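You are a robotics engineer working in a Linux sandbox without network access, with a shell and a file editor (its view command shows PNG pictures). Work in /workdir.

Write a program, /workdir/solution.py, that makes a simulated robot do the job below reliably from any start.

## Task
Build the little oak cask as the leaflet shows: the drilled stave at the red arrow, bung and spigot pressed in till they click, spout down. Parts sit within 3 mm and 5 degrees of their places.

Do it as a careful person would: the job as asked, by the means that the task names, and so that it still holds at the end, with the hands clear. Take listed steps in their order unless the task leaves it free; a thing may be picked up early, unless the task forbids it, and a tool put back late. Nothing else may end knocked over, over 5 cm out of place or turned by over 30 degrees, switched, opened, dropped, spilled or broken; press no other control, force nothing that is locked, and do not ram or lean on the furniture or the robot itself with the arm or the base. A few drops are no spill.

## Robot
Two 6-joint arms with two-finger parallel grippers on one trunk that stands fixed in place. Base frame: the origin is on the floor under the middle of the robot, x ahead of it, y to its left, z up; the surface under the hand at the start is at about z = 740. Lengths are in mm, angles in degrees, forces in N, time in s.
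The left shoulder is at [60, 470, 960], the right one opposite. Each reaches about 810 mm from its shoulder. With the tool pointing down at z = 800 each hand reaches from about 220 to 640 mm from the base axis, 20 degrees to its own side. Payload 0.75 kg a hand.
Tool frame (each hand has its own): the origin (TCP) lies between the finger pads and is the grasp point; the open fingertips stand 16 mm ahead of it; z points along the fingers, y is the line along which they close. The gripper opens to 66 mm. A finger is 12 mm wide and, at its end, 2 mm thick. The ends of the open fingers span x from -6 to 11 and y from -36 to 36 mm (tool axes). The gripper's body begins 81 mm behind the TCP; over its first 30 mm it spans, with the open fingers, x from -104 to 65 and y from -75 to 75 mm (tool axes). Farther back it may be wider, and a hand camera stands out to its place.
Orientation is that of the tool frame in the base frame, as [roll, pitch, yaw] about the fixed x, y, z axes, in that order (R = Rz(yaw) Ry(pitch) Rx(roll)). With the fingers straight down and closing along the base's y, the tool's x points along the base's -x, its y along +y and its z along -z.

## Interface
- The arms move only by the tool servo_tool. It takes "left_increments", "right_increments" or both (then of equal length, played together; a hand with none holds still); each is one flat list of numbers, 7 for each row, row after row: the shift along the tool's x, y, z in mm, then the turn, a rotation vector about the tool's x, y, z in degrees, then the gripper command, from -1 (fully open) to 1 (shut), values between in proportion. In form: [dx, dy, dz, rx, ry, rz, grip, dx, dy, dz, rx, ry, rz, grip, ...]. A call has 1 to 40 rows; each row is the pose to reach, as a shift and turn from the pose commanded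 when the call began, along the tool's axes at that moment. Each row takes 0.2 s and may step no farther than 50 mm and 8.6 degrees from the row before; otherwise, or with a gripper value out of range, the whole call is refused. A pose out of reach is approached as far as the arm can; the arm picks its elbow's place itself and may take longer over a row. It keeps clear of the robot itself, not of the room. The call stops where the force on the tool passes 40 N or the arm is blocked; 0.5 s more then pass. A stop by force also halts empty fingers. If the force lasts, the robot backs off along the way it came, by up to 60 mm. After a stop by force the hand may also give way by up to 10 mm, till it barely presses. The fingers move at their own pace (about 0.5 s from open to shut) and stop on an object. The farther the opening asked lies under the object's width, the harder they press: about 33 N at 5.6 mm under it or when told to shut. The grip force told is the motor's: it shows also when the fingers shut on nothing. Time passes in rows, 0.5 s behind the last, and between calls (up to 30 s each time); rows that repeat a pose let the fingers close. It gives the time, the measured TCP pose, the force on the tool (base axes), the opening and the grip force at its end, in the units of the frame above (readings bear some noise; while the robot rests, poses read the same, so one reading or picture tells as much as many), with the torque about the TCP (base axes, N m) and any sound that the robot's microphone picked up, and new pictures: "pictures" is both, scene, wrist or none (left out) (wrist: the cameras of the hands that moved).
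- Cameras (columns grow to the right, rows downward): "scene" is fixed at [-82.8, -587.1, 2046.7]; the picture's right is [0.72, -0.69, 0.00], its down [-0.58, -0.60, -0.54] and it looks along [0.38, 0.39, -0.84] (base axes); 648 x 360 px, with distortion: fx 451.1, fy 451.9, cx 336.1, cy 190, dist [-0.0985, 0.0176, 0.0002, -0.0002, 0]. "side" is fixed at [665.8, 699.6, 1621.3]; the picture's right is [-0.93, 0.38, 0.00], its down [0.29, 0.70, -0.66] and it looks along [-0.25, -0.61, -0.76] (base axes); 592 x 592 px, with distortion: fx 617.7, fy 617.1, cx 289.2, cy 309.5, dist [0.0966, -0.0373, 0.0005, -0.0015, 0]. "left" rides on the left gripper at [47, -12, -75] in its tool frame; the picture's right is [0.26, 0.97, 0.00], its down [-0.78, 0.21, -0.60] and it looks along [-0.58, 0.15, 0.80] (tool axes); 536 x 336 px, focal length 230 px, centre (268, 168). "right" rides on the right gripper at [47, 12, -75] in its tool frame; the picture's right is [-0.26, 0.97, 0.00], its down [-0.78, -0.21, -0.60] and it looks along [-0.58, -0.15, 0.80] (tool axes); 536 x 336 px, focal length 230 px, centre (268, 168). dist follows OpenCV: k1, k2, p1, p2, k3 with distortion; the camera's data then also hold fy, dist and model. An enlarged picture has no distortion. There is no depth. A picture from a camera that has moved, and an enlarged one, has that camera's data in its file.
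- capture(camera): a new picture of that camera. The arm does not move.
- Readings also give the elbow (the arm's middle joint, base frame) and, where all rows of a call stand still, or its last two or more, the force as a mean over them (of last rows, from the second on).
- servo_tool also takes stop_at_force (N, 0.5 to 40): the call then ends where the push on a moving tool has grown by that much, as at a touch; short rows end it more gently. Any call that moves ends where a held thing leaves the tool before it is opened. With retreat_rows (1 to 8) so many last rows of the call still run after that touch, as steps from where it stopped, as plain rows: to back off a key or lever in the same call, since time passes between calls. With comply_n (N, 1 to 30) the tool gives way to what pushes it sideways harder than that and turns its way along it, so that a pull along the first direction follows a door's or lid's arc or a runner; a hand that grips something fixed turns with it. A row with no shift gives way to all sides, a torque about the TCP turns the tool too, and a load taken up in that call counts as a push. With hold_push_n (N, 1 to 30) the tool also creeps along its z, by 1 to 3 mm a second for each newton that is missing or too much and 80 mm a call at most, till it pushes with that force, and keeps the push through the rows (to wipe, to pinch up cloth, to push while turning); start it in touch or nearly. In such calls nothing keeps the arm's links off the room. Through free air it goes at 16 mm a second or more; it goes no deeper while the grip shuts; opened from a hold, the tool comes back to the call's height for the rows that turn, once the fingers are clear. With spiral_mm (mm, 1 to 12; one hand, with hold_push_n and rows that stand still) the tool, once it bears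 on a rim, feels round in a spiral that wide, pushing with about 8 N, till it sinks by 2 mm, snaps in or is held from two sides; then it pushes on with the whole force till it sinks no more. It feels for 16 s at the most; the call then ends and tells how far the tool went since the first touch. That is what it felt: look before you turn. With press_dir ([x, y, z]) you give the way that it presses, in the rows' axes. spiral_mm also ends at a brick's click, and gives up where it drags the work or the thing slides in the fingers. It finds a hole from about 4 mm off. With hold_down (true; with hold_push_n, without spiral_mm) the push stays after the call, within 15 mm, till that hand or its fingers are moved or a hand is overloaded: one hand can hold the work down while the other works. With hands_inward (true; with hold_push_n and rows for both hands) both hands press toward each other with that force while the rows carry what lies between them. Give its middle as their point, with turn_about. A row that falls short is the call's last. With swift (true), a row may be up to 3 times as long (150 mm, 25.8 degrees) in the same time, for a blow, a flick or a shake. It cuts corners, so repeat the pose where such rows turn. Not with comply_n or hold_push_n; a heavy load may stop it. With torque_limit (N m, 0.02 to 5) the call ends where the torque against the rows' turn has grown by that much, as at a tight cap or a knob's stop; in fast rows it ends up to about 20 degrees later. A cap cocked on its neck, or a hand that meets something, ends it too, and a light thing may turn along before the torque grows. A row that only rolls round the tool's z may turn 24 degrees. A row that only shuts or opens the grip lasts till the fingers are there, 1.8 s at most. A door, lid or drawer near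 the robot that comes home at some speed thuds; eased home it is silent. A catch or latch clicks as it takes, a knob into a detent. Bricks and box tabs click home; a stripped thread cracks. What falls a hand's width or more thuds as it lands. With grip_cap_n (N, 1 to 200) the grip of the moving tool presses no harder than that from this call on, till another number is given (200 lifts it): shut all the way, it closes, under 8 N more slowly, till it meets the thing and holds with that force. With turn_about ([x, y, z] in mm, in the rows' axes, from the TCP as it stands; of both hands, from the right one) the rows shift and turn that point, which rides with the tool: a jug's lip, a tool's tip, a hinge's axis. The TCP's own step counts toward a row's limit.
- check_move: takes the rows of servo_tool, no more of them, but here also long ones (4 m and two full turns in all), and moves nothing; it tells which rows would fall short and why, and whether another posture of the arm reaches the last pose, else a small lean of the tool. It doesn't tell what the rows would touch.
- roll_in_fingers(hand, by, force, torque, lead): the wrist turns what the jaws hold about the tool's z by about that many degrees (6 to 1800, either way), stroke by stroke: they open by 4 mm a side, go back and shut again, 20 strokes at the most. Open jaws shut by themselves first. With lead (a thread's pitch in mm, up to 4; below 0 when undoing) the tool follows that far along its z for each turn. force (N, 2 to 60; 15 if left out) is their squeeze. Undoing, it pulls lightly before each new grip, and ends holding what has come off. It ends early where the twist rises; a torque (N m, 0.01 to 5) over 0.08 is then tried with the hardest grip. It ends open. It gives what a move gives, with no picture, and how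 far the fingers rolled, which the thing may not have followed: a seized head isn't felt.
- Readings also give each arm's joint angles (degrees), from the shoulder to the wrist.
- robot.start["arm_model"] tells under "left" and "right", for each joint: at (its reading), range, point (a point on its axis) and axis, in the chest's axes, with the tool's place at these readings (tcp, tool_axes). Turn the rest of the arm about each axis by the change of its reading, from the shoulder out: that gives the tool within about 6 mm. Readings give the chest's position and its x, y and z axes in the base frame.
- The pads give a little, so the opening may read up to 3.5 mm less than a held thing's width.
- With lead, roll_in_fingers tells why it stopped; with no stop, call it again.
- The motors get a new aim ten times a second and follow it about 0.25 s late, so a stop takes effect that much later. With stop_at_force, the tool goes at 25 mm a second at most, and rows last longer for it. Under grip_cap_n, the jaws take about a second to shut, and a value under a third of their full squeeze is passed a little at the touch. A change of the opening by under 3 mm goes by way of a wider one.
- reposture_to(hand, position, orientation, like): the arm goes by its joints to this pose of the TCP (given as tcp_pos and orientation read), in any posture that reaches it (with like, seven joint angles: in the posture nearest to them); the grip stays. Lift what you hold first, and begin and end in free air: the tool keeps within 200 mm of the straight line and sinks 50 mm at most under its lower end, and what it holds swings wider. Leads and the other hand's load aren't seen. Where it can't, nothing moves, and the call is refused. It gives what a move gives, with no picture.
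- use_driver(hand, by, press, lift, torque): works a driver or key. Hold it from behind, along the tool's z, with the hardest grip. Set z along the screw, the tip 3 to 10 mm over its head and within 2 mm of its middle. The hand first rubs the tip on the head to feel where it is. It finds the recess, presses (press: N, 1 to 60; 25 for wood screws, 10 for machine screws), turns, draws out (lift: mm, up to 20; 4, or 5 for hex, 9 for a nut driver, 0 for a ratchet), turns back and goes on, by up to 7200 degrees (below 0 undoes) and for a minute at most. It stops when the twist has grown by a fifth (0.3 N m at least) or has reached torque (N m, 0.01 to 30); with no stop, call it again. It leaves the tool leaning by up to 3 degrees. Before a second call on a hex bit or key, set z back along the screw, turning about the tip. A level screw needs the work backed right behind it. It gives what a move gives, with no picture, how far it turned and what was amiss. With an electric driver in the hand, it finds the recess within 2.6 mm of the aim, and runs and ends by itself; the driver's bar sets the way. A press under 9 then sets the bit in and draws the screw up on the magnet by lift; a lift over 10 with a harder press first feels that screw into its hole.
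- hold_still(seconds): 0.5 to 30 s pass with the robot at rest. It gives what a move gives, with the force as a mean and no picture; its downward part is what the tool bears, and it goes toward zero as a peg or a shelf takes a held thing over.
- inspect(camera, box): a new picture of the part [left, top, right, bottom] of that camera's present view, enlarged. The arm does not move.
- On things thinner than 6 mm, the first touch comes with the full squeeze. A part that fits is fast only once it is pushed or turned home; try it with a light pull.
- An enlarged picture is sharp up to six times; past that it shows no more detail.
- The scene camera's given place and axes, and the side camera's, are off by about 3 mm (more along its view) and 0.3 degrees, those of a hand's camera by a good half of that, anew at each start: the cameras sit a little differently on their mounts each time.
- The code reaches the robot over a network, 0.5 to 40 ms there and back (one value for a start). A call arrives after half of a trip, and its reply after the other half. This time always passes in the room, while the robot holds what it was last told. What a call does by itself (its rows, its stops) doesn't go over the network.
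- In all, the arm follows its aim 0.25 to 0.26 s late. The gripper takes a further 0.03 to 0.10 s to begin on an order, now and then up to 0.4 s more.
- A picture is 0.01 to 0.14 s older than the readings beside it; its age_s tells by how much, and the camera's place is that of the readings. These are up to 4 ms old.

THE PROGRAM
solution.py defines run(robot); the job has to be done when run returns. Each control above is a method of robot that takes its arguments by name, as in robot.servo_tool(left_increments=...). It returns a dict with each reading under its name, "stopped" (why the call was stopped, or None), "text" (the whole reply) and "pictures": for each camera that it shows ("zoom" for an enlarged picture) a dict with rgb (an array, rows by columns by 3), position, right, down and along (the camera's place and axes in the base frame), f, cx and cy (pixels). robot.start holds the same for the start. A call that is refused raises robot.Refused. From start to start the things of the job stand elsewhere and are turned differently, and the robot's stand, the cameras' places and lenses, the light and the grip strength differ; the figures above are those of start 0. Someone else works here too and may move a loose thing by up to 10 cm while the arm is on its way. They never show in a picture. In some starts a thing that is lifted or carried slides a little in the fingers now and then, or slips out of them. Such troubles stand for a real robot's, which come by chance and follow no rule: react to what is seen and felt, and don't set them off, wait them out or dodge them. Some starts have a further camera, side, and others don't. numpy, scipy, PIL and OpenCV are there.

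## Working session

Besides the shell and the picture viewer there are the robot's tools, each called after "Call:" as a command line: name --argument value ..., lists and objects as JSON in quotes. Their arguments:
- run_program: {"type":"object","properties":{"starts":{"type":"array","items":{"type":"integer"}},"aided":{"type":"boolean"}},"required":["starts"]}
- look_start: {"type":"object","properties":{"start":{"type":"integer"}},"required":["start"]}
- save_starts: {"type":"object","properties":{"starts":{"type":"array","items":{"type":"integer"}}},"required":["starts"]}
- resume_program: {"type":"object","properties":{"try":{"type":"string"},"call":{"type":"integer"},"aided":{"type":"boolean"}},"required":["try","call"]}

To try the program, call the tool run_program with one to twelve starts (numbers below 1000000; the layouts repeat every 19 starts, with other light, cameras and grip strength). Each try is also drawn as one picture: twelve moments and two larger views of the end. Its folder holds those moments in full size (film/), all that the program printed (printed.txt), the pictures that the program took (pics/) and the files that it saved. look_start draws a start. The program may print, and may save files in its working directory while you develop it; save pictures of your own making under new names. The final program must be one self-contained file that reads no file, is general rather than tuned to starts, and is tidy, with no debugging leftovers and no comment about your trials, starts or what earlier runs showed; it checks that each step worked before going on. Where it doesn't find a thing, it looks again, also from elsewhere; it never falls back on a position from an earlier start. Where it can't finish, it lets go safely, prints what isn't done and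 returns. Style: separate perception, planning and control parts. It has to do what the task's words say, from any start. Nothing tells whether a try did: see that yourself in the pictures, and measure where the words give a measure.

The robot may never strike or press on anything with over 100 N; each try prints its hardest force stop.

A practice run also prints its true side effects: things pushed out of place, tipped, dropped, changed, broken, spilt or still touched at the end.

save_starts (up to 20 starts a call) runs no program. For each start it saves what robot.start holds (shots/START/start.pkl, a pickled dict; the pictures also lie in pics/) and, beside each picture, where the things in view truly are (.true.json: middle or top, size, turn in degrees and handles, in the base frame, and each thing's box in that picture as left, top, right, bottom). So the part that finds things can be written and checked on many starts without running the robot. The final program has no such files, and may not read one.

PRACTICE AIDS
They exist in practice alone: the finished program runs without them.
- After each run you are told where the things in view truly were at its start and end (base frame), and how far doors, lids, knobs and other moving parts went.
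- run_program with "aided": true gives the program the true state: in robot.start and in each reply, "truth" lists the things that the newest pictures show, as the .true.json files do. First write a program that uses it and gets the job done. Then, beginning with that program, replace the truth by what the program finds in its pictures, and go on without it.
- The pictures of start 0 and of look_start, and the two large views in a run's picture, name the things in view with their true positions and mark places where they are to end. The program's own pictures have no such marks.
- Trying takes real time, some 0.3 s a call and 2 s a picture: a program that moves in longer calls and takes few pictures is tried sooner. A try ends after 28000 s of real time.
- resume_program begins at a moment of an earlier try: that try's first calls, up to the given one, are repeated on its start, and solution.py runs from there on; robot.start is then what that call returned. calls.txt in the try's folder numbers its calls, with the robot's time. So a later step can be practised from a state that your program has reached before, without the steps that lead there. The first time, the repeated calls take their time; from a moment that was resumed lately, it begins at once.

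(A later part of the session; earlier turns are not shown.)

```bash
cd /workdir && cat src/g2_grips.py
```

```text
# ======================================================================================
# Planning: how each part can be gripped, and the chain of grips from where it lies to its seat.
# ======================================================================================

TIP = 16.0
STAND_OFF = 60.0
JOINT_MARGIN = 3.0
HAND_OVER_COST = 2.0
HOOP_BITE = 9.5
SLACKS = (0, 1.5, 3)
# An open finger that meets the floor holds the soft arm up; the hand sinks to its place as it shuts.
MOST_RIDING_UP = 5.0


@dataclass
class Grip:
    """The tool's pose in a part's frame, the width between the pads, and how unwelcome it is."""
    pose: np.ndarray
    width: float
    cost: float = 0.0
    hand: str = None
    family: int = -1
    opening: float = FULL_OPENING
    way_out: np.ndarray = None


def grips_about(contact, closing, width, depths=(10,), cost=0.0):
    """Grips from all sides that close along one line; depth is how far the fingertips pass it."""
    square = frame(contact, Z if abs(closing @ Z) < 0.9 else X, closing)
    return [Grip(square @ turn(side * Y) @ turn(flip * Z) @ pose([-PAD[0], 0, depth - TIP]), width,
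                 cost + 0.12 * (max(depths) - depth))
            for side in range(0, 360, 15) for flip in (0, 180) for depth in depths]


def stave_radius(height):
    radii, _, tops = np.array(STAVE_STEPS).T
    return radii[np.searchsorted(tops, height)]


def stave_grips():
    """Grips across a stave's or its tenon's thickness and width; near its top, also with a pad flat on a bevel."""
    grips = [grip for height in (-8.5, -11) for closing, width, depths in ((X, 7, (9,)), (Y, 18, (6.5, 4.5)))
             for grip in grips_about(height * Z, closing, width, depths, -0.1 * height)]
    for height in (30, 58, 86, 110, 135, 142):
        radius = stave_radius(height)
        outside, corner = radius - SLOT_RADIUS, radius * heading(17.4) - SLOT_RADIUS * X
        grips += grips_about([(outside + STAVE_INSIDE) / 2, 0, height], X, outside - STAVE_INSIDE,
                             cost=0.3 * (height > 140))
        grips += grips_about([corner[0], 0, height], Y, 2 * corner[1], (7,), 0.2 + 0.4 * (height > 140))
        for side in (1, -1) * (height > 130):
            grips += grips_about([-3.6, 1.1 * side, height], heading(90 - 17.4 * side), 31.3, (9,), 1 + 0.4 * (height > 140))
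    return grips


def slanted_stave_grips(edgewise, count=50000):
    """The poses, widths, spans and costs of grips that are shallow or askew, across the width or the thickness.

    Across the width, the pads have to reach over the stave's outer corners or they squeeze it out,
    above all if they come from its round side.
    """
    random = np.random.default_rng(3)
    height, inset, side = random.uniform([4, -1, 0], [146, 1, 360], (count, 3)).T
    limits = np.array([[42], [30], [4]] if edgewise else [[25], [55], [6]])
    skew, roll, aside = limits * random.uniform(-1, 1, (3, count)) * random.random((3, count)) ** 0.7
    corner, edge = (stave_radius(height)[:, None] * heading(17.4) - SLOT_RADIUS * X).T[:2]
    if edgewise:
        axis, middle, half = 0, np.c_[corner - 2 + 6 * inset, aside], edge
        spans = 2 * half / np.cos(np.radians(skew)) + 0.3 * np.abs(skew)
        costs = (skew / 16) ** 2 + (roll / 20) ** 2
    else:
        half = (corner + 2.5 - STAVE_INSIDE) / 2
        axis, middle = 1, np.c_[STAVE_INSIDE + half + aside, 15 * inset]
        spans = 2 * half + 0.3 * (np.abs(skew) + np.abs(roll))
        costs = (skew / 16) ** 2 + (roll / 28) ** 2
    poses = pose(np.c_[middle, height], spin(2, 90 * axis) @ spin(0, skew) @ spin(2, roll) @ spin(1, side)
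                 @ spin(2, 180 * random.integers(2, size=count))) @ pose([-4, 0, 5 - TIP])
    pads = np.array([apply(poses @ pose(np.outer(way * half, Y)), box(-1, 8.8, 0, 0, -5, 15.5))[..., axis]
                     for way in (1, -1)])
    if edgewise:
        lacking = np.maximum(4 - (pads.max(2) - corner), 9 - 2 * (corner - pads.min(2))).max(0)
    else:
        lacking = 8 - (np.minimum(pads.max(2), 14.2) - np.maximum(pads.min(2), -14.2)).min(0) / 2
    costs += (0.4 + 0.3 * np.maximum(lacking, 0) + 0.4 * np.maximum(lacking - 3, 0) + np.abs(aside) / 8
              + 0.05 * np.maximum(np.abs(height - 75) - 58, 0))
    return [column[lacking < (7 if edgewise else 5)] for column in (poses, 2 * half, spans, costs)]


class Kind:
    """What is common to parts of one sort: their shape, their grips and how they come to rest."""

    def __init__(self, shape, grips, rests=(), spin_step=360):
        self.shape, self._grips = shape, grips
        self.spins = turn(np.outer(np.arange(0, 360, spin_step), Z))
        self.rests = np.array([turn(way * Z) @ turn(rest) for rest in rests
                               for way in range(0, 360, 360 if spin_step < 360 and not np.any(rest % 180) else 20)])

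    @cached_property
    def grips(self):
        """Those grips in which only the pads touch the part, numbered by family."""
        tools = np.array([grip.pose for grip in self._grips])
        widths = np.array([grip.width for grip in self._grips])
        part = [Body("", Shape(blocks=[solid.corners for solid in self.shape.solids]), np.eye(4))]
        fits = hand_clearance(tools, widths + 5, part) > 0.5
        return [replace(grip, family=k) for k, grip in enumerate(itertools.compress(self._grips, fits))]

    def all_grips(self):
        return [replace(grip, pose=spin @ grip.pose) for spin in self.spins for grip in self.grips]

    @cached_property
    def first_grips(self):
        """The poses, widths, spans, costs and families of all grips by which the part may be taken up."""
        table = [np.array(column) for column in zip(*[(grip.pose, grip.width, grip.width, grip.cost, grip.family)
                                                      for grip in self.all_grips()])]
        if self.shape in (STAVE, TAP_STAVE):
            for slanted in map(slanted_stave_grips, (True, False)):
                table = map(np.concatenate, zip(table, (*slanted, np.full(len(slanted[0]), -1))))
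        return list(table)


def hoop_kind(shape):
    """A hoop's wall is pinched from above; the fingers may lean along it, and reach a little way under the rim."""
    radius, _, height = shape.corners.max(0)
    grips = [grip for grip in grips_about([radius - 1, 0, height], X, 2.1) if grip.pose[2, 2] < -0.4]
    for grip in grips:
        _, along, up = apply(grip.pose, FINGERS[1].solids[0].skin).T
        along = along[up < up.min() + HOOP_BITE]
        bulge = np.ptp(along) ** 2 / (8 * radius)
        grip.pose = pose([-bulge / 2, -(along.min() + along.max()) / 2, height - HOOP_BITE - up.min()]) @ grip.pose
        grip.width, grip.cost = grip.width + bulge, 0.3 * bulge
    return Kind(shape, grips, [0 * X], 15)


KINDS = {
    "stick": Kind(STICK, [grip for height in (60, 85, 108) for grip in grips_about(height * Z, Y, 17.2, (7,))
                          if height > 100 or abs(grip.pose[2, 2]) < 0.8], [90 * X], 30),
    "tap stave": Kind(TAP_STAVE, stave_grips()),
    "stave": Kind(STAVE, stave_grips()),
    **{name: hoop_kind(shape) for name, shape in HOOPS.items()},
    "lid": Kind(LID, grips_about(17.5 * Z, Y, 40, (8, 5)), [0 * X, 180 * X], 30),
    "bung": Kind(BUNG, grips_about(8 * Z, Y, 27.8, (8, 5)), [0 * X, 68 * X, 180 * X], 30),
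    "spigot": Kind(SPIGOT, grips_about([-21, 0, 2], Y, 15.2, (6, 3)) + grips_about([-15, 0, 7.1], Z, 29.5, (5, 2), 1),
                   [0 * X, 90 * X, -90 * X, 180 * X, 90 * Y, -90 * Y]),
}


@dataclass(eq=False)
class Seat:
    """Where a part belongs: its pose on the kit, or on the part of another seat, and how it gets there.

    It enters along way, with tip first, for a length of engage; before that it comes from aside.
    It may be let go short of the seat by any of shorts, and may get caught at any of perches.
    A part with play has to be centred by sight; one that clicks is pressed with one of clicking after another.
    thing is the part that has been let go here.
    """
    name: str
    kit: Thing
    goal: np.ndarray
    way: np.ndarray
    tip: np.ndarray
    engage: float
    shorts: tuple = (0,)
    perches: tuple = (0, 5)
    aside: np.ndarray = field(default_factory=lambda: 0 * X)
    on: object = None
    has_play: bool = False
    clicking: tuple = ()
    has_clicked: bool = False
    thing: Thing = None

    @property
    def host(self):
        return self.on.thing if self.on else self.kit

    @property
    def is_filled(self):
        return self.thing is not None and self.thing.seated

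    @property
    def inward(self):
        """The way in, in the base frame."""
        return self.at(0)[:3, :3] @ self.way

    def at(self, height, aside=0.0):
        return self.host.pose @ self.goal @ pose(aside * self.aside - height * self.way)

    def miss(self, at):
        """How far the tip of a part at this pose is from its place: short of it, and off its line; and its slant."""
        relative = inv(self.at(0)) @ at
        offset = apply(relative, self.tip) - self.tip
        is_round = len(KINDS[self.name].spins) > 1
        return (-offset @ self.way, norm(np.cross(offset, self.way)),
                angle(relative[:3, 2], Z) if is_round else norm(rotvec(relative)))

    def is_off_centre(self, at):
        """Whether a lid is down, but near the end of its play."""
        short, aside, _ = self.miss(at)
        return self.name == "lid" and short < 2 and 1.8 < aside < 5

    def is_home(self, at, leeway=0.0):
        limits = (2.2 + leeway, 4, 2.4 + leeway) if self.name in HOOPS else (1.6 + leeway, 2.8, 3.5)
        return np.all(np.array(self.miss(at)) < limits)


@dataclass
class Placing:
    """A way to seat a held part: how it is spun, where it is let go and how the hand leaves."""
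    cost: float
    spin: np.ndarray
    short: float
    opening: float
    way_out: np.ndarray


def strain(joints, slack=0.0):
    """A cost for postures near the joints' ends; infinite for those that can't be."""
    room = room_to_move(joints)
    costs = 0.06 * np.maximum(14 - room, 0) + 0.25 * np.maximum(7 - room, 0)
    return np.where(room > JOINT_MARGIN - 1.5 * slack, costs, np.inf)


def cheapest_first(costs, size, most):
    """The indices of the finite costs, in batches."""
    order = np.argsort(costs)[:min(np.isfinite(costs).sum(), most)]
    return [order[k:k + size] for k in range(0, len(order), size)]


class GripPlanner:
    def __init__(self, planner):
        self.planner, self.world = planner, planner.world
        random = np.random.default_rng(2)
        self.meetings = pose(random.uniform([310, -170, 880], [520, 170, 1080], (2000, 3)),
                             Rotation.random(2000, random).as_matrix())

    def strain_at(self, hand, *tool_poses, slack=0.0):
        """The worst strain over several stacks of tool poses; later stacks are tried where needed."""
        worst = np.where(room_to_move(backward(hand, tool_poses[0])) > -6 - slack, 0, np.inf)
        for tools in tool_poses:
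            live = np.flatnonzero(np.isfinite(worst))
            if len(live):
                worst[live] = np.maximum(worst[live], strain(self.world.posture(hand, tools[live]), slack))
        return worst

    def _open_hand(self, hand, tools, widths, thing, obstacles, margins, slack=0.0):
        """For a hand that comes to or leaves these poses: the cost, its opening and its way out."""
        best = np.full(len(tools), np.inf), np.zeros(len(tools)), np.zeros((len(tools), 3))
        floor, firm = obstacles[:1], obstacles[1:]
        back, over_floor = -tools[:, :3, 2], hand_clearance(tools, widths, floor)
        when_shut = np.minimum(np.where(over_floor < -1, 0, over_floor + 3), hand_clearance(tools, widths, firm[:1]))
        for margin in margins:
            openings = np.minimum(widths + margin, FULL_OPENING)
            inside = np.where(hand_clearance(tools, openings, floor) < -MOST_RIDING_UP, 0, when_shut)
            for bodies, leeway in ((firm, 0), ([thing], 2)):
                live = np.flatnonzero(inside > 0.8)
                inside[live] = np.minimum(inside[live], hand_clearance(tools[live], openings[live], bodies) + leeway)
            for ways in (back, unit(back + 2 * Z)):
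                cost, room = np.full(len(tools), 0.08 * (margins[0] - margin) + 0.1 * (ways is not back)), inside.copy()
                for distance in (8, 20, 38, STAND_OFF):
                    live = np.flatnonzero((room > 0.8) & (cost + 0.3 * np.maximum(4 - room, 0) < best[0]))
                    moved = pose(distance * ways[live]) @ tools[live]
                    room[live] = np.min([room[live], hand_clearance(moved, openings[live], firm) - distance / 20,
                                         hand_clearance(moved, openings[live], [thing]) + 2], 0)
                cost[live] += self.strain_at(hand, moved, slack=slack)
                cost += np.where(room > 0.8, 0.3 * np.maximum(4 - room, 0), np.inf)
                better = cost < best[0]
                for kept, new in zip(best, (cost, openings, ways)):
                    kept[better] = new[better]
        live = np.flatnonzero(np.isfinite(best[0]))
        if len(live):
            forearms = self.planner.forearms(hand, self.world.posture(hand, tools[live]))
            best[0][live[clearance(LIMB, forearms, obstacles) < 12]] = np.inf
        return best

    def is_pinned(self, thing):
        """Whether another part lies on this one."""
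        others = [other for other in self.world.things if other.name in KINDS and other is not thing]
        room = clearance(thing.shape, pose(np.outer([0, 8, 16, 28, 45], Z)) @ thing.pose, others)
        return room[1:].min() < min(room[0], 0) - 2.5

    def is_borne(self, thing):
        """Whether what touches a part lies all round its middle, so that it can rest as it seems to."""
        skin = apply(thing.pose, np.vstack([solid.skin for solid in thing.shape.bulk]))
        touching = skin[np.min([body.distance(skin) for body in self.planner.room([thing])], 0) < 4]
        return ((touching - thing.centre) @ circle(1, 0, 8).T > -10).any(0).all()

    def stands_in_a_hole(self, thing):
        return clearance(thing.shape, thing.pose[None], self.planner.room()[1:2])[0] < -4 and thing.pose[2, 2] > 0.98

    def ways_to_take(self, thing, lasts, shunned=(), most=2400):
        """Grips for a part where it lies, above all those that are among the lasts as well."""
        poses, widths, spans, costs, families = KINDS[thing.name].first_grips
        tools, ways = thing.pose @ poses, []
        obstacles = self.planner.room([thing]) + [STAND]
        if self.stands_in_a_hole(thing):
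            costs = np.where(families < 0, np.inf, costs)
        for place in shunned:
            costs = costs + 1.5 * (norm(apply(tools, -30 * Z) - apply(place, -30 * Z)) < 20)
        for hand in HANDS:
            own, live = np.full(len(tools), np.inf), np.flatnonzero(tools[:, 2, 2] < 0.3)
            own[live] = costs[live] + self.strain_at(hand, tools[live], pose(30 * Z) @ tools[live])
< truncated lines 302-455 >
...============
# Planning: pressing on a part, and laying it down.
# ======================================================================================


@dataclass
class Touch:
    """Shut fingertips that come along a way to a point and then go on by a shift, all in a part's frame.

    choice tells which of the points on offer it is.
    """
    hand: str
    choice: int
    pose: np.ndarray
    point: np.ndarray
    way: np.ndarray
    shift: np.ndarray


def pressing_points(thing, seat):
    """Where a part that hangs short of its seat is pressed."""
    if thing.name in HOOPS or thing.name == "lid":
        radius, height = (thing.shape.corners[:, 0].max() - 0.5, thing.shape.corners[:, 2].max())
        rim = circle(44, 7.3, 36) if thing.name == "lid" else circle(radius, height, 36)
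        return apply(thing.pose, rim[np.argsort(-apply(thing.pose, rim)[:, 2])[:7]])
    ends = {"stick": 120 * Z, "bung": 14.1 * Z, "spigot": -39.1 * X}
    return apply(thing.pose, np.array([ends.get(seat.name, [-2.5, 0, STAVE_HEIGHT])]))


class TouchPlanner:
    def __init__(self, grips):
        self.grips, self.planner, self.world, self.random = grips, grips.planner, grips.world, grips.planner.random

    def touch(self, thing, points, way, shifts, costs=0.0, count=4000, spare=0.0, slack=0.0, most_slant=62):
        """The best way to come along way to one of these points, each with its shift and its cost; or None.

        On the way there, the hand keeps farther from the part by spare.
        """
        which = self.random.integers(len(points), size=count)
        tools = frame(0 * Z, way + 0.75 * self.random.normal(size=(count, 3)), self.random.normal(size=(count, 3)))
        corners = apply(tools, FINGERTIPS)
        foremost = np.exp(corners @ way - (corners @ way).max(1, keepdims=True))
        tools = pose(points[which] - (corners * foremost[..., None]).sum(1) / foremost.sum(1, keepdims=True)) @ tools
        slant = angle(tools[:, :3, 2], way)
        costs = np.where(slant < most_slant, slant / 40, np.inf) + np.broadcast_to(costs, len(points))[which]
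        stages = [pose(-4 * way) @ tools, pose(-14 * way) @ tools, pose(-14 * way) @ tools @ pose(-STAND_OFF * Z),
                  *[pose(share * shifts[which]) @ tools for share in (1, 0.5, 0)]]
        obstacles, found = self.planner.room([thing]) + [STAND], []
        for hand in HANDS:
            own = costs + self.grips.strain_at(hand, *stages, slack=slack)
            for batch in cheapest_first(own, 100, count // 5):
                room = np.min([hand_clearance(stage[batch], 0, obstacles) + 1.5 for stage in stages]
                              + [hand_clearance(stage[batch], 0, [thing]) + 2 - spare for stage in stages[:2]], 0)
                room[clearance(LIMB, self.planner.forearms(hand, self.world.posture(hand, tools[batch])), obstacles) < 12] = 0
                found += [(own[k] + 0.3 * max(4 - free, 0), hand, k) for k, free in zip(batch, room) if free > 1]
                if sum(other == hand for _, other, _ in found) > 10:
                    break
        if not found:
            return None
        _, hand, k = min(found)
        back = inv(thing.pose)
        return Touch(hand, which[k], back @ tools[k], apply(back, points[which[k]]), *[way, shifts[which[k]]] @ thing.pose[:3, :3])

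    def resting_place(self, thing, count=20000):
        """A tool pose at which the held part hangs low over a free spot of the mat or the table; or None."""
        hand, world = thing.holder, self.world
        side = 1 if hand == "left" else -1
        spots = self.random.uniform([-150, 130], [40, 500], (count, 2)) * [1, side]
        in_hand = inv(world.tool(hand)) @ thing.pose
        parts = pose(np.c_[spots, floor_heights(spots)], Rotation.random(count, self.random).as_matrix())
        parts = world.kit.pose @ parts @ pose(-thing.shape.centre)
        bodies = [Body("", thing.shape, in_hand), *hand_bodies(hand, np.eye(4), world.opening[hand] + 12)]
        corners = np.vstack([apply(body.pose, body.shape.corners[::len(body.shape.corners) // 48 + 1]) for body in bodies])
        floors = apply(parts, thing.shape.centre)[:, 2]
        lifts = floors - apply(parts @ inv(in_hand), corners)[..., 2].min(1) + 5
        tools = pose(np.outer(lifts, Z)) @ parts @ inv(in_hand)
        costs = lifts / 8 + 10 * (parts[:, 2, 2] < 0) * (thing.name == "lid") + self.grips.strain_at(hand, tools, pose(50 * Z) @ tools)
        obstacles = self.planner.room()
        for batch in cheapest_first(costs, 100, 1500):
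            joints = world.posture(hand, tools[batch])
            free = ((self.planner.arm_clearance(hand, joints, obstacles[1:], FULL_OPENING) > 12)
                    & (self.planner.arm_clearance(hand, joints, obstacles[:1]) > -3))
            if free.any():
                return tools[batch[free][0]]
        return None


# ======================================================================================
# Planning: shoving or dragging a lying part to where it can be gripped.
# ======================================================================================

SHOVING_GAP = 10.0
# At more slant it is no longer the pads that touch, but the smooth backs of the fingers.
MOST_SLANT_FOR_FRICTION = 32


def pushed(shape, at, contact, step):
    """How a lying shape slides and turns if a point of it is made to take a small level step."""
    turning = (shape.radius * (0.57 if shape in (STAVE, TAP_STAVE, STICK) else 0.8)) ** 2
    across = np.cross(Z, contact - apply(at, shape.centre))
    radians = (dot(across, step) / (turning + dot(across, across)))[..., None]
    return shape.nudged(at, np.concatenate([step - radians * across, np.degrees(radians) * Z], -1))


def shoved(world, thing, points, shifts, steps=8):
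    """Where a lying part gets to if a fingertip starts beside it at each point and goes on by a level shift.

    A part beyond the mat slides along the mat's edge when it meets it.
    """
    def inmost(at):
        corners = apply(at, thing.shape.corners)
        beyond = apply(inv(world.kit.pose), corners)[..., 0] - MAT.corners[:, 0].max()
        return corners[np.arange(len(at)), beyond.argmin(1)], beyond.min(1)

    step = unit(shifts) * np.maximum(norm(shifts) - SHOVING_GAP, 0)[:, None] / steps
    at, contact = np.tile(thing.pose, (len(points), 1, 1)), points + SHOVING_GAP * unit(shifts)
    is_beyond = inmost(at)[1][0] > -3
    for k in range(steps):
        at = pushed(thing.shape, at, contact + k * step, step)
        if is_beyond:
            corners, beyond = inmost(at)
            at = pushed(thing.shape, at, corners, np.outer(np.maximum(-beyond, 0), world.kit.pose[:3, 0]))
    return at


@contextmanager
def supposing(thing, at):
    """Plan as if a part lay at another pose."""
    real, thing.pose = thing.pose, at
    try:
        yield
    finally:
        thing.pose = real


@dataclass
class Shift:
    """A touch that moves a part, whether it does so from on top, where the part gets to, and how unwelcome it is."""
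    touch: Touch
    is_drag: bool
    end: np.ndarray
    cost: float


class ShiftPlanner:
    def __init__(self, touches):
        self.touches, self.grips, self.planner = touches, touches.grips, touches.planner
        self.world, self.random = touches.world, touches.random

    def _share_off_mat(self, thing, poses, by=0.0):
        """The share of a part that lies farther than so much beyond the mat's edge."""
        points = apply(self.world.on_kit(poses), thing.shape.points[::7])
        return (MAT.distance(points * [1, 1, 0] + (MAT_LEVEL - 1) * Z) > by).mean(-1)

    def _hindrance(self, thing, poses, overlap=0.0):
        """How far a lying part is from what it may run into, at each of these poses; it may overlap the mat by so much."""
        obstacles = self.planner.room([thing])[1:]
        if self._share_off_mat(thing, thing.pose) > 0.88:
            obstacles.append(Body("mat", MAT, self.world.kit.pose).grown(-overlap))
        return clearance(thing.shape, pose(3 * Z) @ poses, obstacles)

    def _overreach(self, thing, poses):
        """How hard it is for the arms to reach a lying part from above and past the cask, at each of these poses."""
        grips = np.array([grip.pose for grip in KINDS[thing.name].all_grips()])
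        _, slope, rise = (thing.pose @ grips)[:, 2, :3].T
        from_above = grips[np.argsort(np.abs(slope) + 2 * np.maximum(rise + 0.55, 0))[:60]]
        wrists, palms = (apply(poses, apply(from_above, -share * HAND_LENGTH * Z)) for share in (1, 0.5))
        spans = np.min([norm(wrists - shoulder) + 0.3 * np.maximum(shoulder[2] - wrists[..., 2], 0)
                        for shoulder in SHOULDER.values()], 0)
        to_cask = norm((palms - self.world.kit.pose[:3, 3])[..., :2])
        return (np.maximum(spans - 560, 0) + np.maximum(145 - to_cask, 0)).min(1) / 14

    def awkwardness(self, thing, poses):
        """How hard a part is to grip after it has been pushed to each of these poses: for reach and for room."""
        to_edge = apply(self.world.on_kit(poses), thing.shape.centre)[:, 0] - TABLE_EDGE
        off_mat, well_off_mat = (self._share_off_mat(thing, poses, by) for by in (0, 45))
        return (self._overreach(thing, poses) + np.maximum(14 - self._hindrance(thing, poses), 0) / 5
                + 4 * np.maximum(off_mat - 0.4, 0) + 8 * np.maximum(off_mat - well_off_mat - 0.5, 0)
                + np.maximum(70 - to_edge, 0) / 4)

    def _gains(self, thing, middles, ends):
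        """How much less awkward a part is at the end of each of these ways; -inf where it isn't free to go."""
        now = thing.pose[None]
        room = np.minimum(self._hindrance(thing, middles, 5), self._hindrance(thing, ends, 5))
        is_free = room > min(self._hindrance(thing, now, 5)[0], 6) - 2
        in_reach = self._overreach(thing, ends) < max(self._overreach(thing, now)[0] + 0.7, 1.5)
        return np.where(is_free & in_reach, self.awkwardness(thing, now) - self.awkwardness(thing, ends), -np.inf)

    def _feasible(self, thing, is_drag, points, shifts, risks, **limits):
        """Yield those of these moves that a hand can make and that end differently, the most promising first."""
        tips = np.array([points, points + shifts])
        room = np.min([body.distance(tips) for body in self.planner.room([thing])[1:]], (0, 1))
        reach = np.min([norm(tips - shoulder).max(0) for shoulder in SHOULDER.values()], 0)
        points, shifts, risks = (column[np.isfinite(risks) & (room > 3) & (reach < 785)] for column in (points, shifts, risks))
        if not len(points):
            return
        middles, ends = (pose(part) @ thing.pose if is_drag else shoved(self.world, thing, points, part)
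                         for part in (shifts / 2, shifts))
        risks = risks + norm(shifts) / 100
        costs, corners = risks - self._gains(thing, middles, ends), apply(ends, thing.shape.corners[::5])
        left = np.flatnonzero(costs < 4)
        while len(left):
            is_alike = norm(corners[left] - corners[left[costs[left].argmin()]]).max(1) < 18
            some, left = left[is_alike], left[~is_alike]
            touch = self.touches.touch(thing, points[some], -Z, shifts[some], costs[some], 1000, **limits)
            if touch:
                yield Shift(touch, is_drag, ends[some[touch.choice]], risks[some[touch.choice]])

    def _shoves(self, thing, count=2000):
        """Pushes from low beside a part's outline, about square to it."""
        corners = apply(thing.pose, thing.shape.corners)
        outline = corners[ConvexHull(corners[:, :2]).vertices] * [1, 1, 0]
        sides = np.roll(outline, -1, 0) - outline
        k = self.random.choice(len(sides), count, p=norm(sides) / norm(sides).sum())
        inward = np.cross(Z, unit(sides[k]))
        ways = unit(inward + unit(sides[k]) * self.random.uniform(-0.6, 0.6, (count, 1)))
        points = outline[k] + sides[k] * self.random.random((count, 1))
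        skin = apply(thing.pose, np.vstack([solid.skin for solid in thing.shape.bulk]))
        bottoms = np.array([skin[norm((skin - point)[:, :2]) < 22, 2].min() for point in points])
        points += np.outer(bottoms + self.random.uniform(2.5, 6, count), Z) - ways * self.random.uniform(7, 22, (count, 1))
        shifts = ways * self.random.uniform(25, 85, (count, 1))
        turns = (shoved(self.world, thing, points, shifts) @ inv(thing.pose))[:, :3, :3]
        is_square = angle(shifts, (turns @ inward[..., None])[..., 0]) < 38
        toward_end = np.abs((points + SHOVING_GAP * ways - thing.centre) @ thing.pose[:3, 2])
        may_slip_off = np.clip((toward_end - 55) / 10, 0, 1.3) * (1 - (ways @ thing.pose[:3, 2]) ** 2)
        risks = np.where(is_square, 0.5 + may_slip_off, np.inf)
        return self._feasible(thing, False, points, shifts, risks, spare=4, slack=SLACKS[1])

    def _drags(self, thing, count=1200):
        """Touches on top of a stave that lies flat, which take it along by friction."""
        if "stave" not in thing.name or abs(thing.pose[2, 0]) < 0.8:
            return ()
        heights = self.random.uniform(20, 130, count)
        tops = np.where(thing.pose[2, 0] < 0, STAVE_INSIDE, stave_radius(heights) - SLOT_RADIUS)
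        points = apply(thing.pose, np.outer(tops, X) + np.outer(heights, Z))
        shifts = heading(self.random.uniform(0, 360, count)) * self.random.uniform(15, 85, (count, 1))
        return self._feasible(thing, True, points, shifts, np.abs(heights - 72) / 80, most_slant=MOST_SLANT_FOR_FRICTION)

    def _trouble(self, thing):
        """How hard a lying part is to take: by its best grip and, as there may be none, by its awkwardness."""
        costs = [grip.cost for grip in self.grips.ways_to_take(thing, [])]
        return min([*costs, 7]) + self.awkwardness(thing, thing.pose[None])[0] / 2

    def _best(self, thing, distrust, depth):
        """The first of the best row of up to so many shifts, or None. Its cost includes the trouble that is left."""
        shifts = [shift for means in (self._drags, self._shoves) for shift in itertools.islice(means(thing), 2 + 2 * depth)]
        for shift in shifts:
            with supposing(thing, shift.end):
                further = depth > 1 and self._best(thing, distrust, depth - 1)
                shift.cost += distrust * shift.is_drag + min(self._trouble(thing), further.cost if further else np.inf)
        return min(shifts, key=lambda shift: shift.cost, default=None)

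    def plan(self, thing, least_gain, distrust):
        """A shift that lessens the trouble with a part by so much, or None; distrust counts against drags."""
        if self.grips.stands_in_a_hole(thing):
            return None
        shift = self._best(thing, distrust, 1)
        if shift and shift.cost > 8:
            shift = self._best(thing, distrust, 2)
        return shift if shift and shift.cost < self._trouble(thing) - least_gain else None
```

```bash
cd /workdir && sed -n 298,458p src/g2_grips.py
```

```text
            costs = costs + 1.5 * (norm(apply(tools, -30 * Z) - apply(place, -30 * Z)) < 20)
        for hand in HANDS:
            own, live = np.full(len(tools), np.inf), np.flatnonzero(tools[:, 2, 2] < 0.3)
            own[live] = costs[live] + self.strain_at(hand, tools[live], pose(30 * Z) @ tools[live])
            onward = np.where(np.isin(families, [grip.family for grip in lasts if grip.hand == hand]), 0, HAND_OVER_COST)
            found = []
            for batch in cheapest_first(own + onward, 150, most):
                found += [Grip(poses[k], widths[k], own[k] + cost, hand, families[k], opening, way_out)
                          for k, cost, opening, way_out in zip(batch, *self._open_hand(
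                              hand, tools[batch], spans[batch], thing, obstacles, (18, 12, 7))) if np.isfinite(cost)]
                if len(found) > 30:
                    break
            ways += found
        return ways

    def placings(self, hand, thing, grips, seat, slack=0.0, most=120):
        """For each grip, the best way in which this hand can seat the part with it, or None.

        slack is how much of the usual margins may be given up.
        """
        spins = KINDS[thing.name].spins
        held = (spins[:, None] @ np.array([grip.pose for grip in grips])).reshape(-1, 4, 4)
        widths, costs = np.tile([(grip.width, grip.cost) for grip in grips], (len(spins), 1)).T
        obstacles = [body.grown(-slack) for body in self.planner.room([thing])] + [STAND]
        coming = [seat.at(seat.engage + 3) @ held, seat.at(seat.engage + 3, 1) @ held,
                  seat.at(seat.engage + 20, 1) @ held]
        costs = (costs + norm(held[:, :3, 3] - seat.tip) / 250
                 + self.strain_at(hand, *coming, seat.at(seat.shorts[-1]) @ held, slack=slack))
        by_grip = costs.reshape(len(spins), -1)
        by_grip[by_grip > np.sort(by_grip, 0)[:5][-1]] = np.inf
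        for tools in coming:
            live = np.flatnonzero(np.isfinite(costs))
            room = hand_clearance(tools[live], widths[live], obstacles)
            costs[live] += np.where(room < 3, np.inf, 0.08 * np.maximum(6 - room, 0))
        best = [None] * len(grips)
        for rank, short in enumerate(seat.shorts):
            live = [k for k in np.argsort(costs) if np.isfinite(costs[k]) and not best[k % len(grips)]][:most]
            found = self._open_hand(hand, seat.at(short) @ held[live], widths[live],
                                    Body("", thing.shape, seat.at(short)), obstacles, (12, 7), slack) if live else ()
            for k, cost, opening, way_out in zip(live, *found):
                cost, j = cost + costs[k] + 0.5 * rank, k % len(grips)
                if cost < (best[j].cost if best[j] else np.inf):
                    best[j] = Placing(cost, spins[k // len(grips)], short, opening, way_out)
        return best

    def ways_to_seat(self, thing, seat):
        """The grips, one of each family, from which a hand can seat the part; if need be, with slimmer margins."""
        grips = KINDS[thing.name].grips
        for slack in SLACKS:
            ways = [replace(grip, hand=hand, cost=placing.cost) for hand in HANDS
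                    for grip, placing in zip(grips, self.placings(hand, thing, grips, seat, slack)) if placing]
            if len(ways) > 1:
                break
        return ways

    def _meeting_strain(self, shape, grip):
        tools = self.meetings @ pose(-shape.centre) @ grip.pose
        joints = backward(grip.hand, tools) - self.world.state[self.world.arm_slots[grip.hand]][OFFSET]
        return strain(joints) + np.where(room_to_move(joints) > 8, 0, np.inf)

    @staticmethod
    def _room_between(giver, takers):
        """How far each taker's hand stays from the giver's, as the one comes and the other leaves."""
        tools, openings = np.array([grip.pose for grip in takers]), np.array([grip.width + 16 for grip in takers])
        return np.min([hand_clearance(tools @ pose(-b * Z), openings,
                                      hand_bodies("", giver.pose @ pose(-a * Z), giver.width + 14))
                       for a, b in ((0, 0), (0, 30), (30, 0))], 0)

    def meeting(self, thing, giver, taker, strains):
        """The pose at which the part can pass from one grip to the other, or None."""
        planner, world = self.planner, self.world
        x, y, z = world.on_kit(self.meetings)[:, :3, 3].T
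        costs = strains + z / 140 + np.maximum(TABLE_EDGE + 120 - x, 0) / 50 + np.maximum(120 - np.hypot(x, y), 0) / 80
        parts = self.meetings[[k for k in np.argsort(costs)[:30] if np.isfinite(costs[k])]] @ pose(-thing.shape.centre)
        obstacles = planner.room([thing])
        for grip, back in itertools.product((giver, taker), (0, STAND_OFF)):
            if len(parts):
                joints = world.posture(grip.hand, parts @ grip.pose @ pose(-back * Z))
                parts = parts[(room_to_move(joints) > JOINT_MARGIN) & (clearance(thing.shape, parts, obstacles) > 24)
                              & (planner.arm_clearance(grip.hand, joints, obstacles, FULL_OPENING, False) > 20)]
        for part in parts:
            giving = arm_bodies(giver.hand, *world.reach(giver.hand, world.posture(giver.hand, part @ giver.pose)), 40)
            taking = world.posture(taker.hand, part @ taker.pose @ pose(np.outer([0, -STAND_OFF], Z)))
            if (planner.arm_clearance(taker.hand, taking, giving[3:], FULL_OPENING, False).min() > 20
                    and clearance(LIMB, planner.forearms(taker.hand, taking), giving).min() > 24):
                return part
        return None

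    def _passes(self, thing, givers, takers):
        """Yield (cost, giver, taker, strains) for the pairs of grips that may meet."""
        reach = {}

        def strains_of(grip):
            if id(grip) not in reach:
                reach[id(grip)] = self._meeting_strain(thing.shape, grip)
            return reach[id(grip)]

        for giver in givers:
            others = [taker for taker in takers if taker.hand != giver.hand]
            for taker, room in zip(others, self._room_between(giver, others) if others else ()):
                if room > 12:
                    strains = strains_of(giver) + strains_of(taker)
                    count = np.isfinite(strains).sum()
                    if count:
                        yield HAND_OVER_COST + 0.08 * (FAR - room) + 1 / count + strains.min(), giver, taker, strains

    def chain(self, thing, firsts, lasts):
        """The cheapest row of grips from one of the firsts to a family of the lasts.

        Returns (cost, first grip, the grip that takes over from it or None, where they meet) or None.
        """
        kind, last_cost = KINDS[thing.name], {(grip.hand, grip.family): grip.cost for grip in lasts}
        direct = [(grip.cost + last_cost[grip.hand, grip.family], grip, None, None)
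                  for grip in firsts if (grip.hand, grip.family) in last_cost]
        best = min(direct, key=lambda plan: plan[0], default=None)
        if not firsts or not lasts or (best and best[0] < 2.5 + min(g.cost for g in firsts) + min(last_cost.values())):
            return best
        for most in (10, 30):
            takers = [replace(grip, pose=spin @ grip.pose) for grip in varied(lasts, most) for spin in kind.spins[::3]]
            found = self._best_pass(thing, varied(firsts, most), takers)
            if found or best:
                return min(filter(None, (best, found)), key=lambda plan: plan[0])
        return self._best_pass(thing, varied(firsts, 10), self._middles(thing, takers))

    def _middles(self, thing, lasts):
        """Some firm grips, each with the cost of one or two passes from it to a last; a high one if there are none."""
        firm = [replace(grip, hand=hand) for hand in HANDS for grip in KINDS[thing.name].all_grips() if grip.cost < 0.25]
        middles = [firm[k] for k in self.planner.random.permutation(len(firm))[:140]]
        onward = {id(grip): 16.0 for grip in middles}
        for _ in range(2):
            for cost, last, middle, strains in self._passes(thing, varied(lasts, 12), middles):
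                if np.isfinite(strains).sum() > 3:
                    onward[id(middle)] = min(onward[id(middle)], cost + last.cost)
            lasts = [replace(grip, cost=grip.cost + onward[id(grip)]) for grip in middles]
        return lasts

    def _best_pass(self, thing, givers, takers):
        plans = [(giver.cost + cost + taker.cost, giver, taker, strains)
                 for cost, giver, taker, strains in self._passes(thing, givers, takers)]
        for cost, giver, taker, strains in sorted(plans, key=lambda plan: plan[0])[:25]:
            part = self.meeting(thing, giver, taker, strains)
            if part is not None:
                return cost, giver, taker, part
        return None


def varied(grips, most):
    """The cheapest grips of each hand, leaving out those much like a cheaper one."""
    chosen = []
    for hand in HANDS:
        own = [grip for grip in grips if grip.hand == hand]
        if own:
            places = apply(np.array([grip.pose for grip in own]), np.array([0 * X, -50 * Z, 30 * X])).reshape(-1, 9)
            chosen += [own[k] for k in distinct(places, -np.array([grip.cost for grip in own]), 24, most)]
    return chosen


# ======================================================================================
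# Planning: pressing on a part, and laying it down.
# ======================================================================================
```

```bash
cd /workdir && cat src/k_job.py && cat dev/x_far.py
```

```text
# ======================================================================================
# The job, in the leaflet's order.
# ======================================================================================

STAVE_ORDER = (TAP_SLOT, 0, 36, -36, 72, -72, 108, -108, 144, -144)
MOST_MOVES, MOST_SETBACKS = 40, 12
AWKWARD, AWKWARD_FOR_A_STAVE = 4.5, 3.3
# The spigot is pushed level, and the loose cask would slide away from much force.
BUNG_FORCES, SPIGOT_FORCES = (7, 12, 16, 20, 25, 31), (5, 6.2, 7.3, 8.3, 9.3)


def cask_seats(kit):
    """The seats in three stages: of the parts that stand in the base, of those that go on from above, of the spigot."""
    top = pose(BASE_TOP * Z)
    standing = [Seat("stick", kit, top @ pose(-15 * Z), -Z, 0 * Z, 15)]
    standing += [Seat("tap stave" if slot == TAP_SLOT else "stave", kit, top @ turn(slot * Z) @ pose(SLOT_RADIUS * X),
                      -Z, -TENON_LENGTH * Z, TENON_LENGTH, (0, 4, 7), (0, 5, 10), 14 * X * (k > 1))
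                 for k, slot in enumerate(STAVE_ORDER)]
    later = []
    for name, (_, _, ledge) in zip(HOOPS, STAVE_STEPS):
        drop = STAVE_HEIGHT - ledge - 0.7
        later.append(Seat(name, kit, top @ pose((ledge + 0.7) * Z), -Z, 0 * Z, drop, tuple(drop - np.array([14, 11, 8, 6, 4.5])),
                          tuple(np.linspace(0, drop, round(drop / 7) + 1)), has_play=True))
    lid = Seat("lid", kit, top @ pose(STAVE_HEIGHT * Z), -Z, -8 * Z, 8, has_play=True)
    bung = Seat("bung", kit, pose(23 * Z), -Z, -15 * Z, 15, perches=(0, 5, 10), on=lid, clicking=BUNG_FORCES)
    spigot = Seat("spigot", kit, standing[1].goal @ pose(TAP_HOLE) @ turn(180 * Z), X, 13 * X, 13,
                  perches=(0, 4, 8), clicking=SPIGOT_FORCES)
    return standing, [*later, lid, bung], [spigot]


class Job:
    def __init__(self, robot):
        self.robot, self.world = robot, World(robot.start)
        self.planner = Planner(self.world)
        self.grips = GripPlanner(self.planner)
        self.touches = TouchPlanner(self.grips)
        self.shifts = ShiftPlanner(self.touches)
        self.mover = Mover(robot, self.planner)
        self.eyes = Eyes(self.mover)
        self.scout, self.hands = Scout(self.eyes), Hands(self.eyes)
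        self.stages = cask_seats(self.world.kit)
        self.seats = [seat for stage in self.stages for seat in stage]
        self.tally, self.shunned = Counter(), []

    def last_grips(self, thing, seat):
        """The grips that can seat a part; after setbacks their costs are stirred, so that others get their turn."""
        stir = 0.4 * min(self.tally["setbacks"], 5)
        return [replace(grip, cost=grip.cost + stir * self.planner.random.random())
                for grip in self.grips.ways_to_seat(thing, seat)]

    def choose(self, loose, lasts):
        """The part to take next: the highest free one, unless it is awkward to grip or has given trouble."""
        rated = {}
        for pinned, thing in sorted(((self.grips.is_pinned(thing), thing) for thing in loose),
                                    key=lambda entry: (entry[0], -entry[1].centre[2])):
            costs = [grip.cost for grip in self.grips.ways_to_take(thing, lasts, self.shunned)]
            rated[thing] = min([*costs, 6]) + 6 * pinned + 3 * self.tally[thing]
            if rated[thing] < 1.3:
                break
        return min(rated, key=rated.get)

    def loose_parts(self, name):
        """The loose parts of a name; those that aren't known are looked for first."""
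        def known():
            return [thing for thing in self.world.named(name) if not thing.seated]

        if name == "tap stave" and not known():
            self.scout.find_tap_stave()
        if not known():
            self.scout.seek(name)
        elif name == "stave" and self.scout.lacking(name) and len(known()) % 3 == 0:
            self.scout.take_stock(USUAL_ZONES[name], [name], 6)
        if not known():
            raise Setback(f"no {name} is to be seen")
        return known()

    def fetch(self, seat):
        """Take up a part for a seat; one that is stuck in the seat comes first, and one that is home stays."""
        loose = self.loose_parts(seat.name)
        loose = [thing for thing in loose if norm(thing.centre - apply(seat.at(0), thing.shape.centre)) < 30] or loose
        if seat.is_home(loose[0].pose):
            seat.thing = loose[0]
            return
        lasts = self.last_grips(loose[0], seat)
        if not lasts:
            raise Setback(f"no hand can reach the place of the {seat.name}")
        thing = self.choose(loose, lasts)
        self.check_on(thing)
        firsts = (self.grips.ways_to_take(thing, lasts, self.shunned)
                  or self.grips.ways_to_take(thing, lasts, self.shunned, 20000))
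        plan = self.grips.chain(thing, firsts, lasts)
        bearable = (AWKWARD_FOR_A_STAVE if "stave" in thing.name else AWKWARD) + 0.4 * self.tally["shifts"]
        excess = plan[1].cost - bearable if plan else np.inf
        if excess > 0 and self.shift(thing, 0.3 if excess < 1.2 else -1.5 - self.tally[thing]):
            return self.check_on(thing, 2)
        if not plan:
            self.tally[thing] += 1
            raise Setback(f"the {thing.name} can be neither gripped nor pushed")
        self.shunned.append(thing.pose @ plan[1].pose)
        self.tally["passes"] = self.tally["planned as last"] = 0
        self.hands.take(thing, plan[1])

    def shift(self, thing, least_gain):
        """Drag or push a lying part to where it gives less trouble by so much. Returns whether there was a way."""
        shift = self.shifts.plan(thing, least_gain, 0.7 * self.tally["drags in a row"])
        if shift:
            self.tally["shifts"] += 1
            self.tally["drags in a row"] = shift.is_drag * (self.tally["drags in a row"] + 1)
            (self.hands.drag if shift.is_drag else self.hands.shove)(thing, shift.touch)
        return bool(shift)

    def check_on(self, thing, count=1):
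        """Make sure of where a loose part lies; with a further view if it seems to have moved."""
        before = thing.pose
        self.world.loosen(thing, doubt(1.5, 1.5))
        studies = self.eyes.studies(thing, hand_near(thing.centre), spots_on(thing))
        views = first_finds(studies, 1)
        if views and (count > 1 or self.tally["setbacks"] or lie_apart(before, thing.pose, 5, 6)):
            count = 2
            views += first_finds(studies, 1)
        if len(views) < count:
            raise Lost(thing)
        self.eyes.check_ends(thing, views)
        if norm(thing.centre - apply(before, thing.shape.centre)) > 5 and not self.grips.is_borne(thing):
            raise Lost(thing)

    def deliver(self, thing, seat):
        """Seat a held part, or else pass it to a better grip, or else lay it down."""
        grip, passes = self.hands.grip_on(thing), self.tally["passes"]
        slacks = SLACKS[1:] if passes > 1 or self.tally["planned as last"] else SLACKS[1:2]
        placing = next(filter(None, (self.grips.placings(grip.hand, thing, [grip], seat, slack)[0] for slack in slacks)), None)
        if placing and self.tally["insertions"] < 3:
            self.tally["insertions"] += 1
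            if Insertion(self.hands, thing, seat, placing).run(self.tally["misfits"] > 0):
                return
            self.tally.update(("misfits", "setbacks"))
        self.tally["insertions"] = 0
        lasts = self.last_grips(thing, seat)
        plan = self.grips.chain(thing, [grip], lasts) if passes < 5 else None
        if plan:
            self.tally["passes"] += 1
            self.tally["planned as last"] = any((last.hand, last.family) == (plan[2].hand, plan[2].family) for last in lasts)
            return self.hands.pass_on(thing, *plan[2:])
        self.lay_down(thing)

    def lay_down(self, thing):
        tool = self.touches.resting_place(thing)
        if tool is None:
            raise Setback(f"no place to lay the {thing.name} down")
        self.hands.lay_down(thing, tool)

    def settle(self, seat):
        """Check a part that has been let go. If it isn't home, press on it; if that doesn't help, take it anew."""
        thing, presses = seat.thing, self.tally["presses"]
        if seat.has_clicked:
            self.world.put(thing, seat.at(0), doubt(1, 1))
            return self.world.count_as_seated(thing)
        self.eyes.examine(seat)
        if seat.is_off_centre(thing.pose) and self.tally["centrings"] < 3:
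            self.tally["centrings"] += 1
            grips = self.grips.ways_to_take(thing, [])
            if grips:
                return self.hands.centre(seat, min(grips, key=lambda grip: grip.cost))
        lacks_click = seat.clicking and presses < 3
        if seat.is_home(thing.pose, min(0.3 * presses, 0.9)) and not lacks_click:
            if "stave" in thing.name:
                self.world.put(thing, seat.at(0), doubt(0.2, 0.2))
            return self.world.count_as_seated(thing)
        short = seat.miss(thing.pose)[0]
        if thing.name not in HOOPS and (presses % 4 == 3 or (short < 1 and not lacks_click)):
            seat.thing = None
        self.tally["presses"] += 1
        if seat.thing:
            points = pressing_points(thing, seat)
            shifts = np.tile(np.clip(short, 0, 8) * seat.inward, (len(points), 1))
            touch = self.touches.touch(thing, points, seat.inward, shifts)
            if not touch:
                raise Setback(f"no hand can press on the {thing.name}")
            has_clicked = self.hands.press(thing, touch, seat.clicking or SEATING_FORCES[:presses + 1])
            seat.has_clicked = has_clicked and bool(seat.clicking)

    def advance(self, seat):
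        """Bring a seat's part one move nearer to it. Returns whether the seat is filled."""
        held = [thing for thing in self.world.things if thing.holder]
        self.planner.unseen_height = 50 if any(map(self.scout.lacking, KINDS)) else 12
        if held:
            self.deliver(held[0], seat)
        elif seat.thing in self.world.things:
            self.settle(seat)
        else:
            self.fetch(seat)
        return seat.is_filled

    def recover(self, thing):
        """Find a part again that was lost sight of."""
        if thing.holder:
            self.world.loosen(thing, AFTER_A_CARRY)
            self.tally["doubts"] += 1
            if self.tally["doubts"] % 3 and self.eyes.find_in_hand(thing):
                return
            self.lay_down(thing)
        for seat in self.seats:
            if seat.thing is thing:
                seat.thing = None
        self.scout.seek_around(thing)

    def persist(self, move, *arguments):
        """Repeat a move, through setbacks, till it reports success. Returns whether it did."""
        self.tally, self.shunned, lost = Counter(), [], None
        for _ in range(MOST_MOVES):
            try:
                if lost:
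                    thing, lost = lost, None
                    self.recover(thing)
                if move(*arguments):
                    return True
            except (Setback, self.robot.Refused) as setback:
                print(f"Setback: {setback}.")
                lost = getattr(setback, "thing", None)
                self.tally["setbacks"] += 1
                if self.tally["setbacks"] > MOST_SETBACKS:
                    break
        return False

    def review(self, stage):
        """Look over the parts of a stage that can come loose, but for the stick, which the staves hide."""
        seats = [seat for seat in stage if seat.name != "stick" and not seat.clicking]
        for seat in self.eyes.review(seats) if seats else ():
            self.world.count_as_seated(seat.thing, False)
        return True

    def prepare(self):
        return self.persist(self.scout.get_bearings) and self.persist(self.scout.survey)

    def assemble(self):
        """Fill the seats in their order; after each stage, look it over and mend what has come loose."""
        def fill(stage):
            return all(seat.is_filled or self.persist(self.advance, seat) for seat in stage)

        return all(fill(stage) and self.persist(self.review, stage) and fill(stage) for stage in self.stages)

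    def withdraw(self):
        """Lay down what is held, and bring both arms clear."""
        for thing in [thing for thing in self.world.things if thing.holder]:
            self.lay_down(thing)
        for hand in HANDS:
            self.mover.park(hand)
        return True


def run(robot):
    job = Job(robot)
    if job.prepare():
        job.assemble()
    job.persist(job.withdraw)
    undone = [seat.name + (" not clicked home" if seat.is_filled else " not in place")
              for seat in job.seats if not seat.is_filled or (seat.clicking and not seat.has_clicked)]
    print("Not done: " + ", ".join(undone) + "." if undone else "The cask is built.")
def experiment(J):
    s=int(os.getcwd().split('start')[-1]);w=J.world
    J.persist(J.scout.get_bearings);J.scout.take_stock(LEFT_ZONE,['stick','stave'],8);J.planner.unseen_height=12
    at=lambda xy:min(w.named('stave'),key=lambda t:norm(apply(inv(w.kit.pose),t.centre)[:2]-xy))
    def go(xy,last):
        if time.time()-_T0>CFG['limit']:raise _Stop
        t=at(xy);J.check_on(t,2)
        g=min(J.grips.ways_to_take(t,[],J.shunned) or J.grips.ways_to_take(t,[],J.shunned,20000),key=lambda g:g.cost,default=None);log('STATE',_short(t),azimuth(w.on_kit(t.pose)[:3,2]),g and _short(g))
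        if (not g or g.cost>3.3+.4*J.tally['shifts']) and J.shift(t,-2):return False
        if not g:raise Setback('no way')
        J.shunned.append(t.pose@g.pose);J.hands.take(t,g);log('READY',_short(J.hands.grip_on(t)))
        if last:J.mover.go(g.hand,SHOWING[g.hand]);J.eyes.find_in_hand(t);log('READY',_short(J.hands.grip_on(t)));raise _Stop
        J.lay_down(t);return True
    L={12:[(151,278),(179,184)]}[s%19]
    for xy in L:J.persist(go,xy,xy==L[-1])
```

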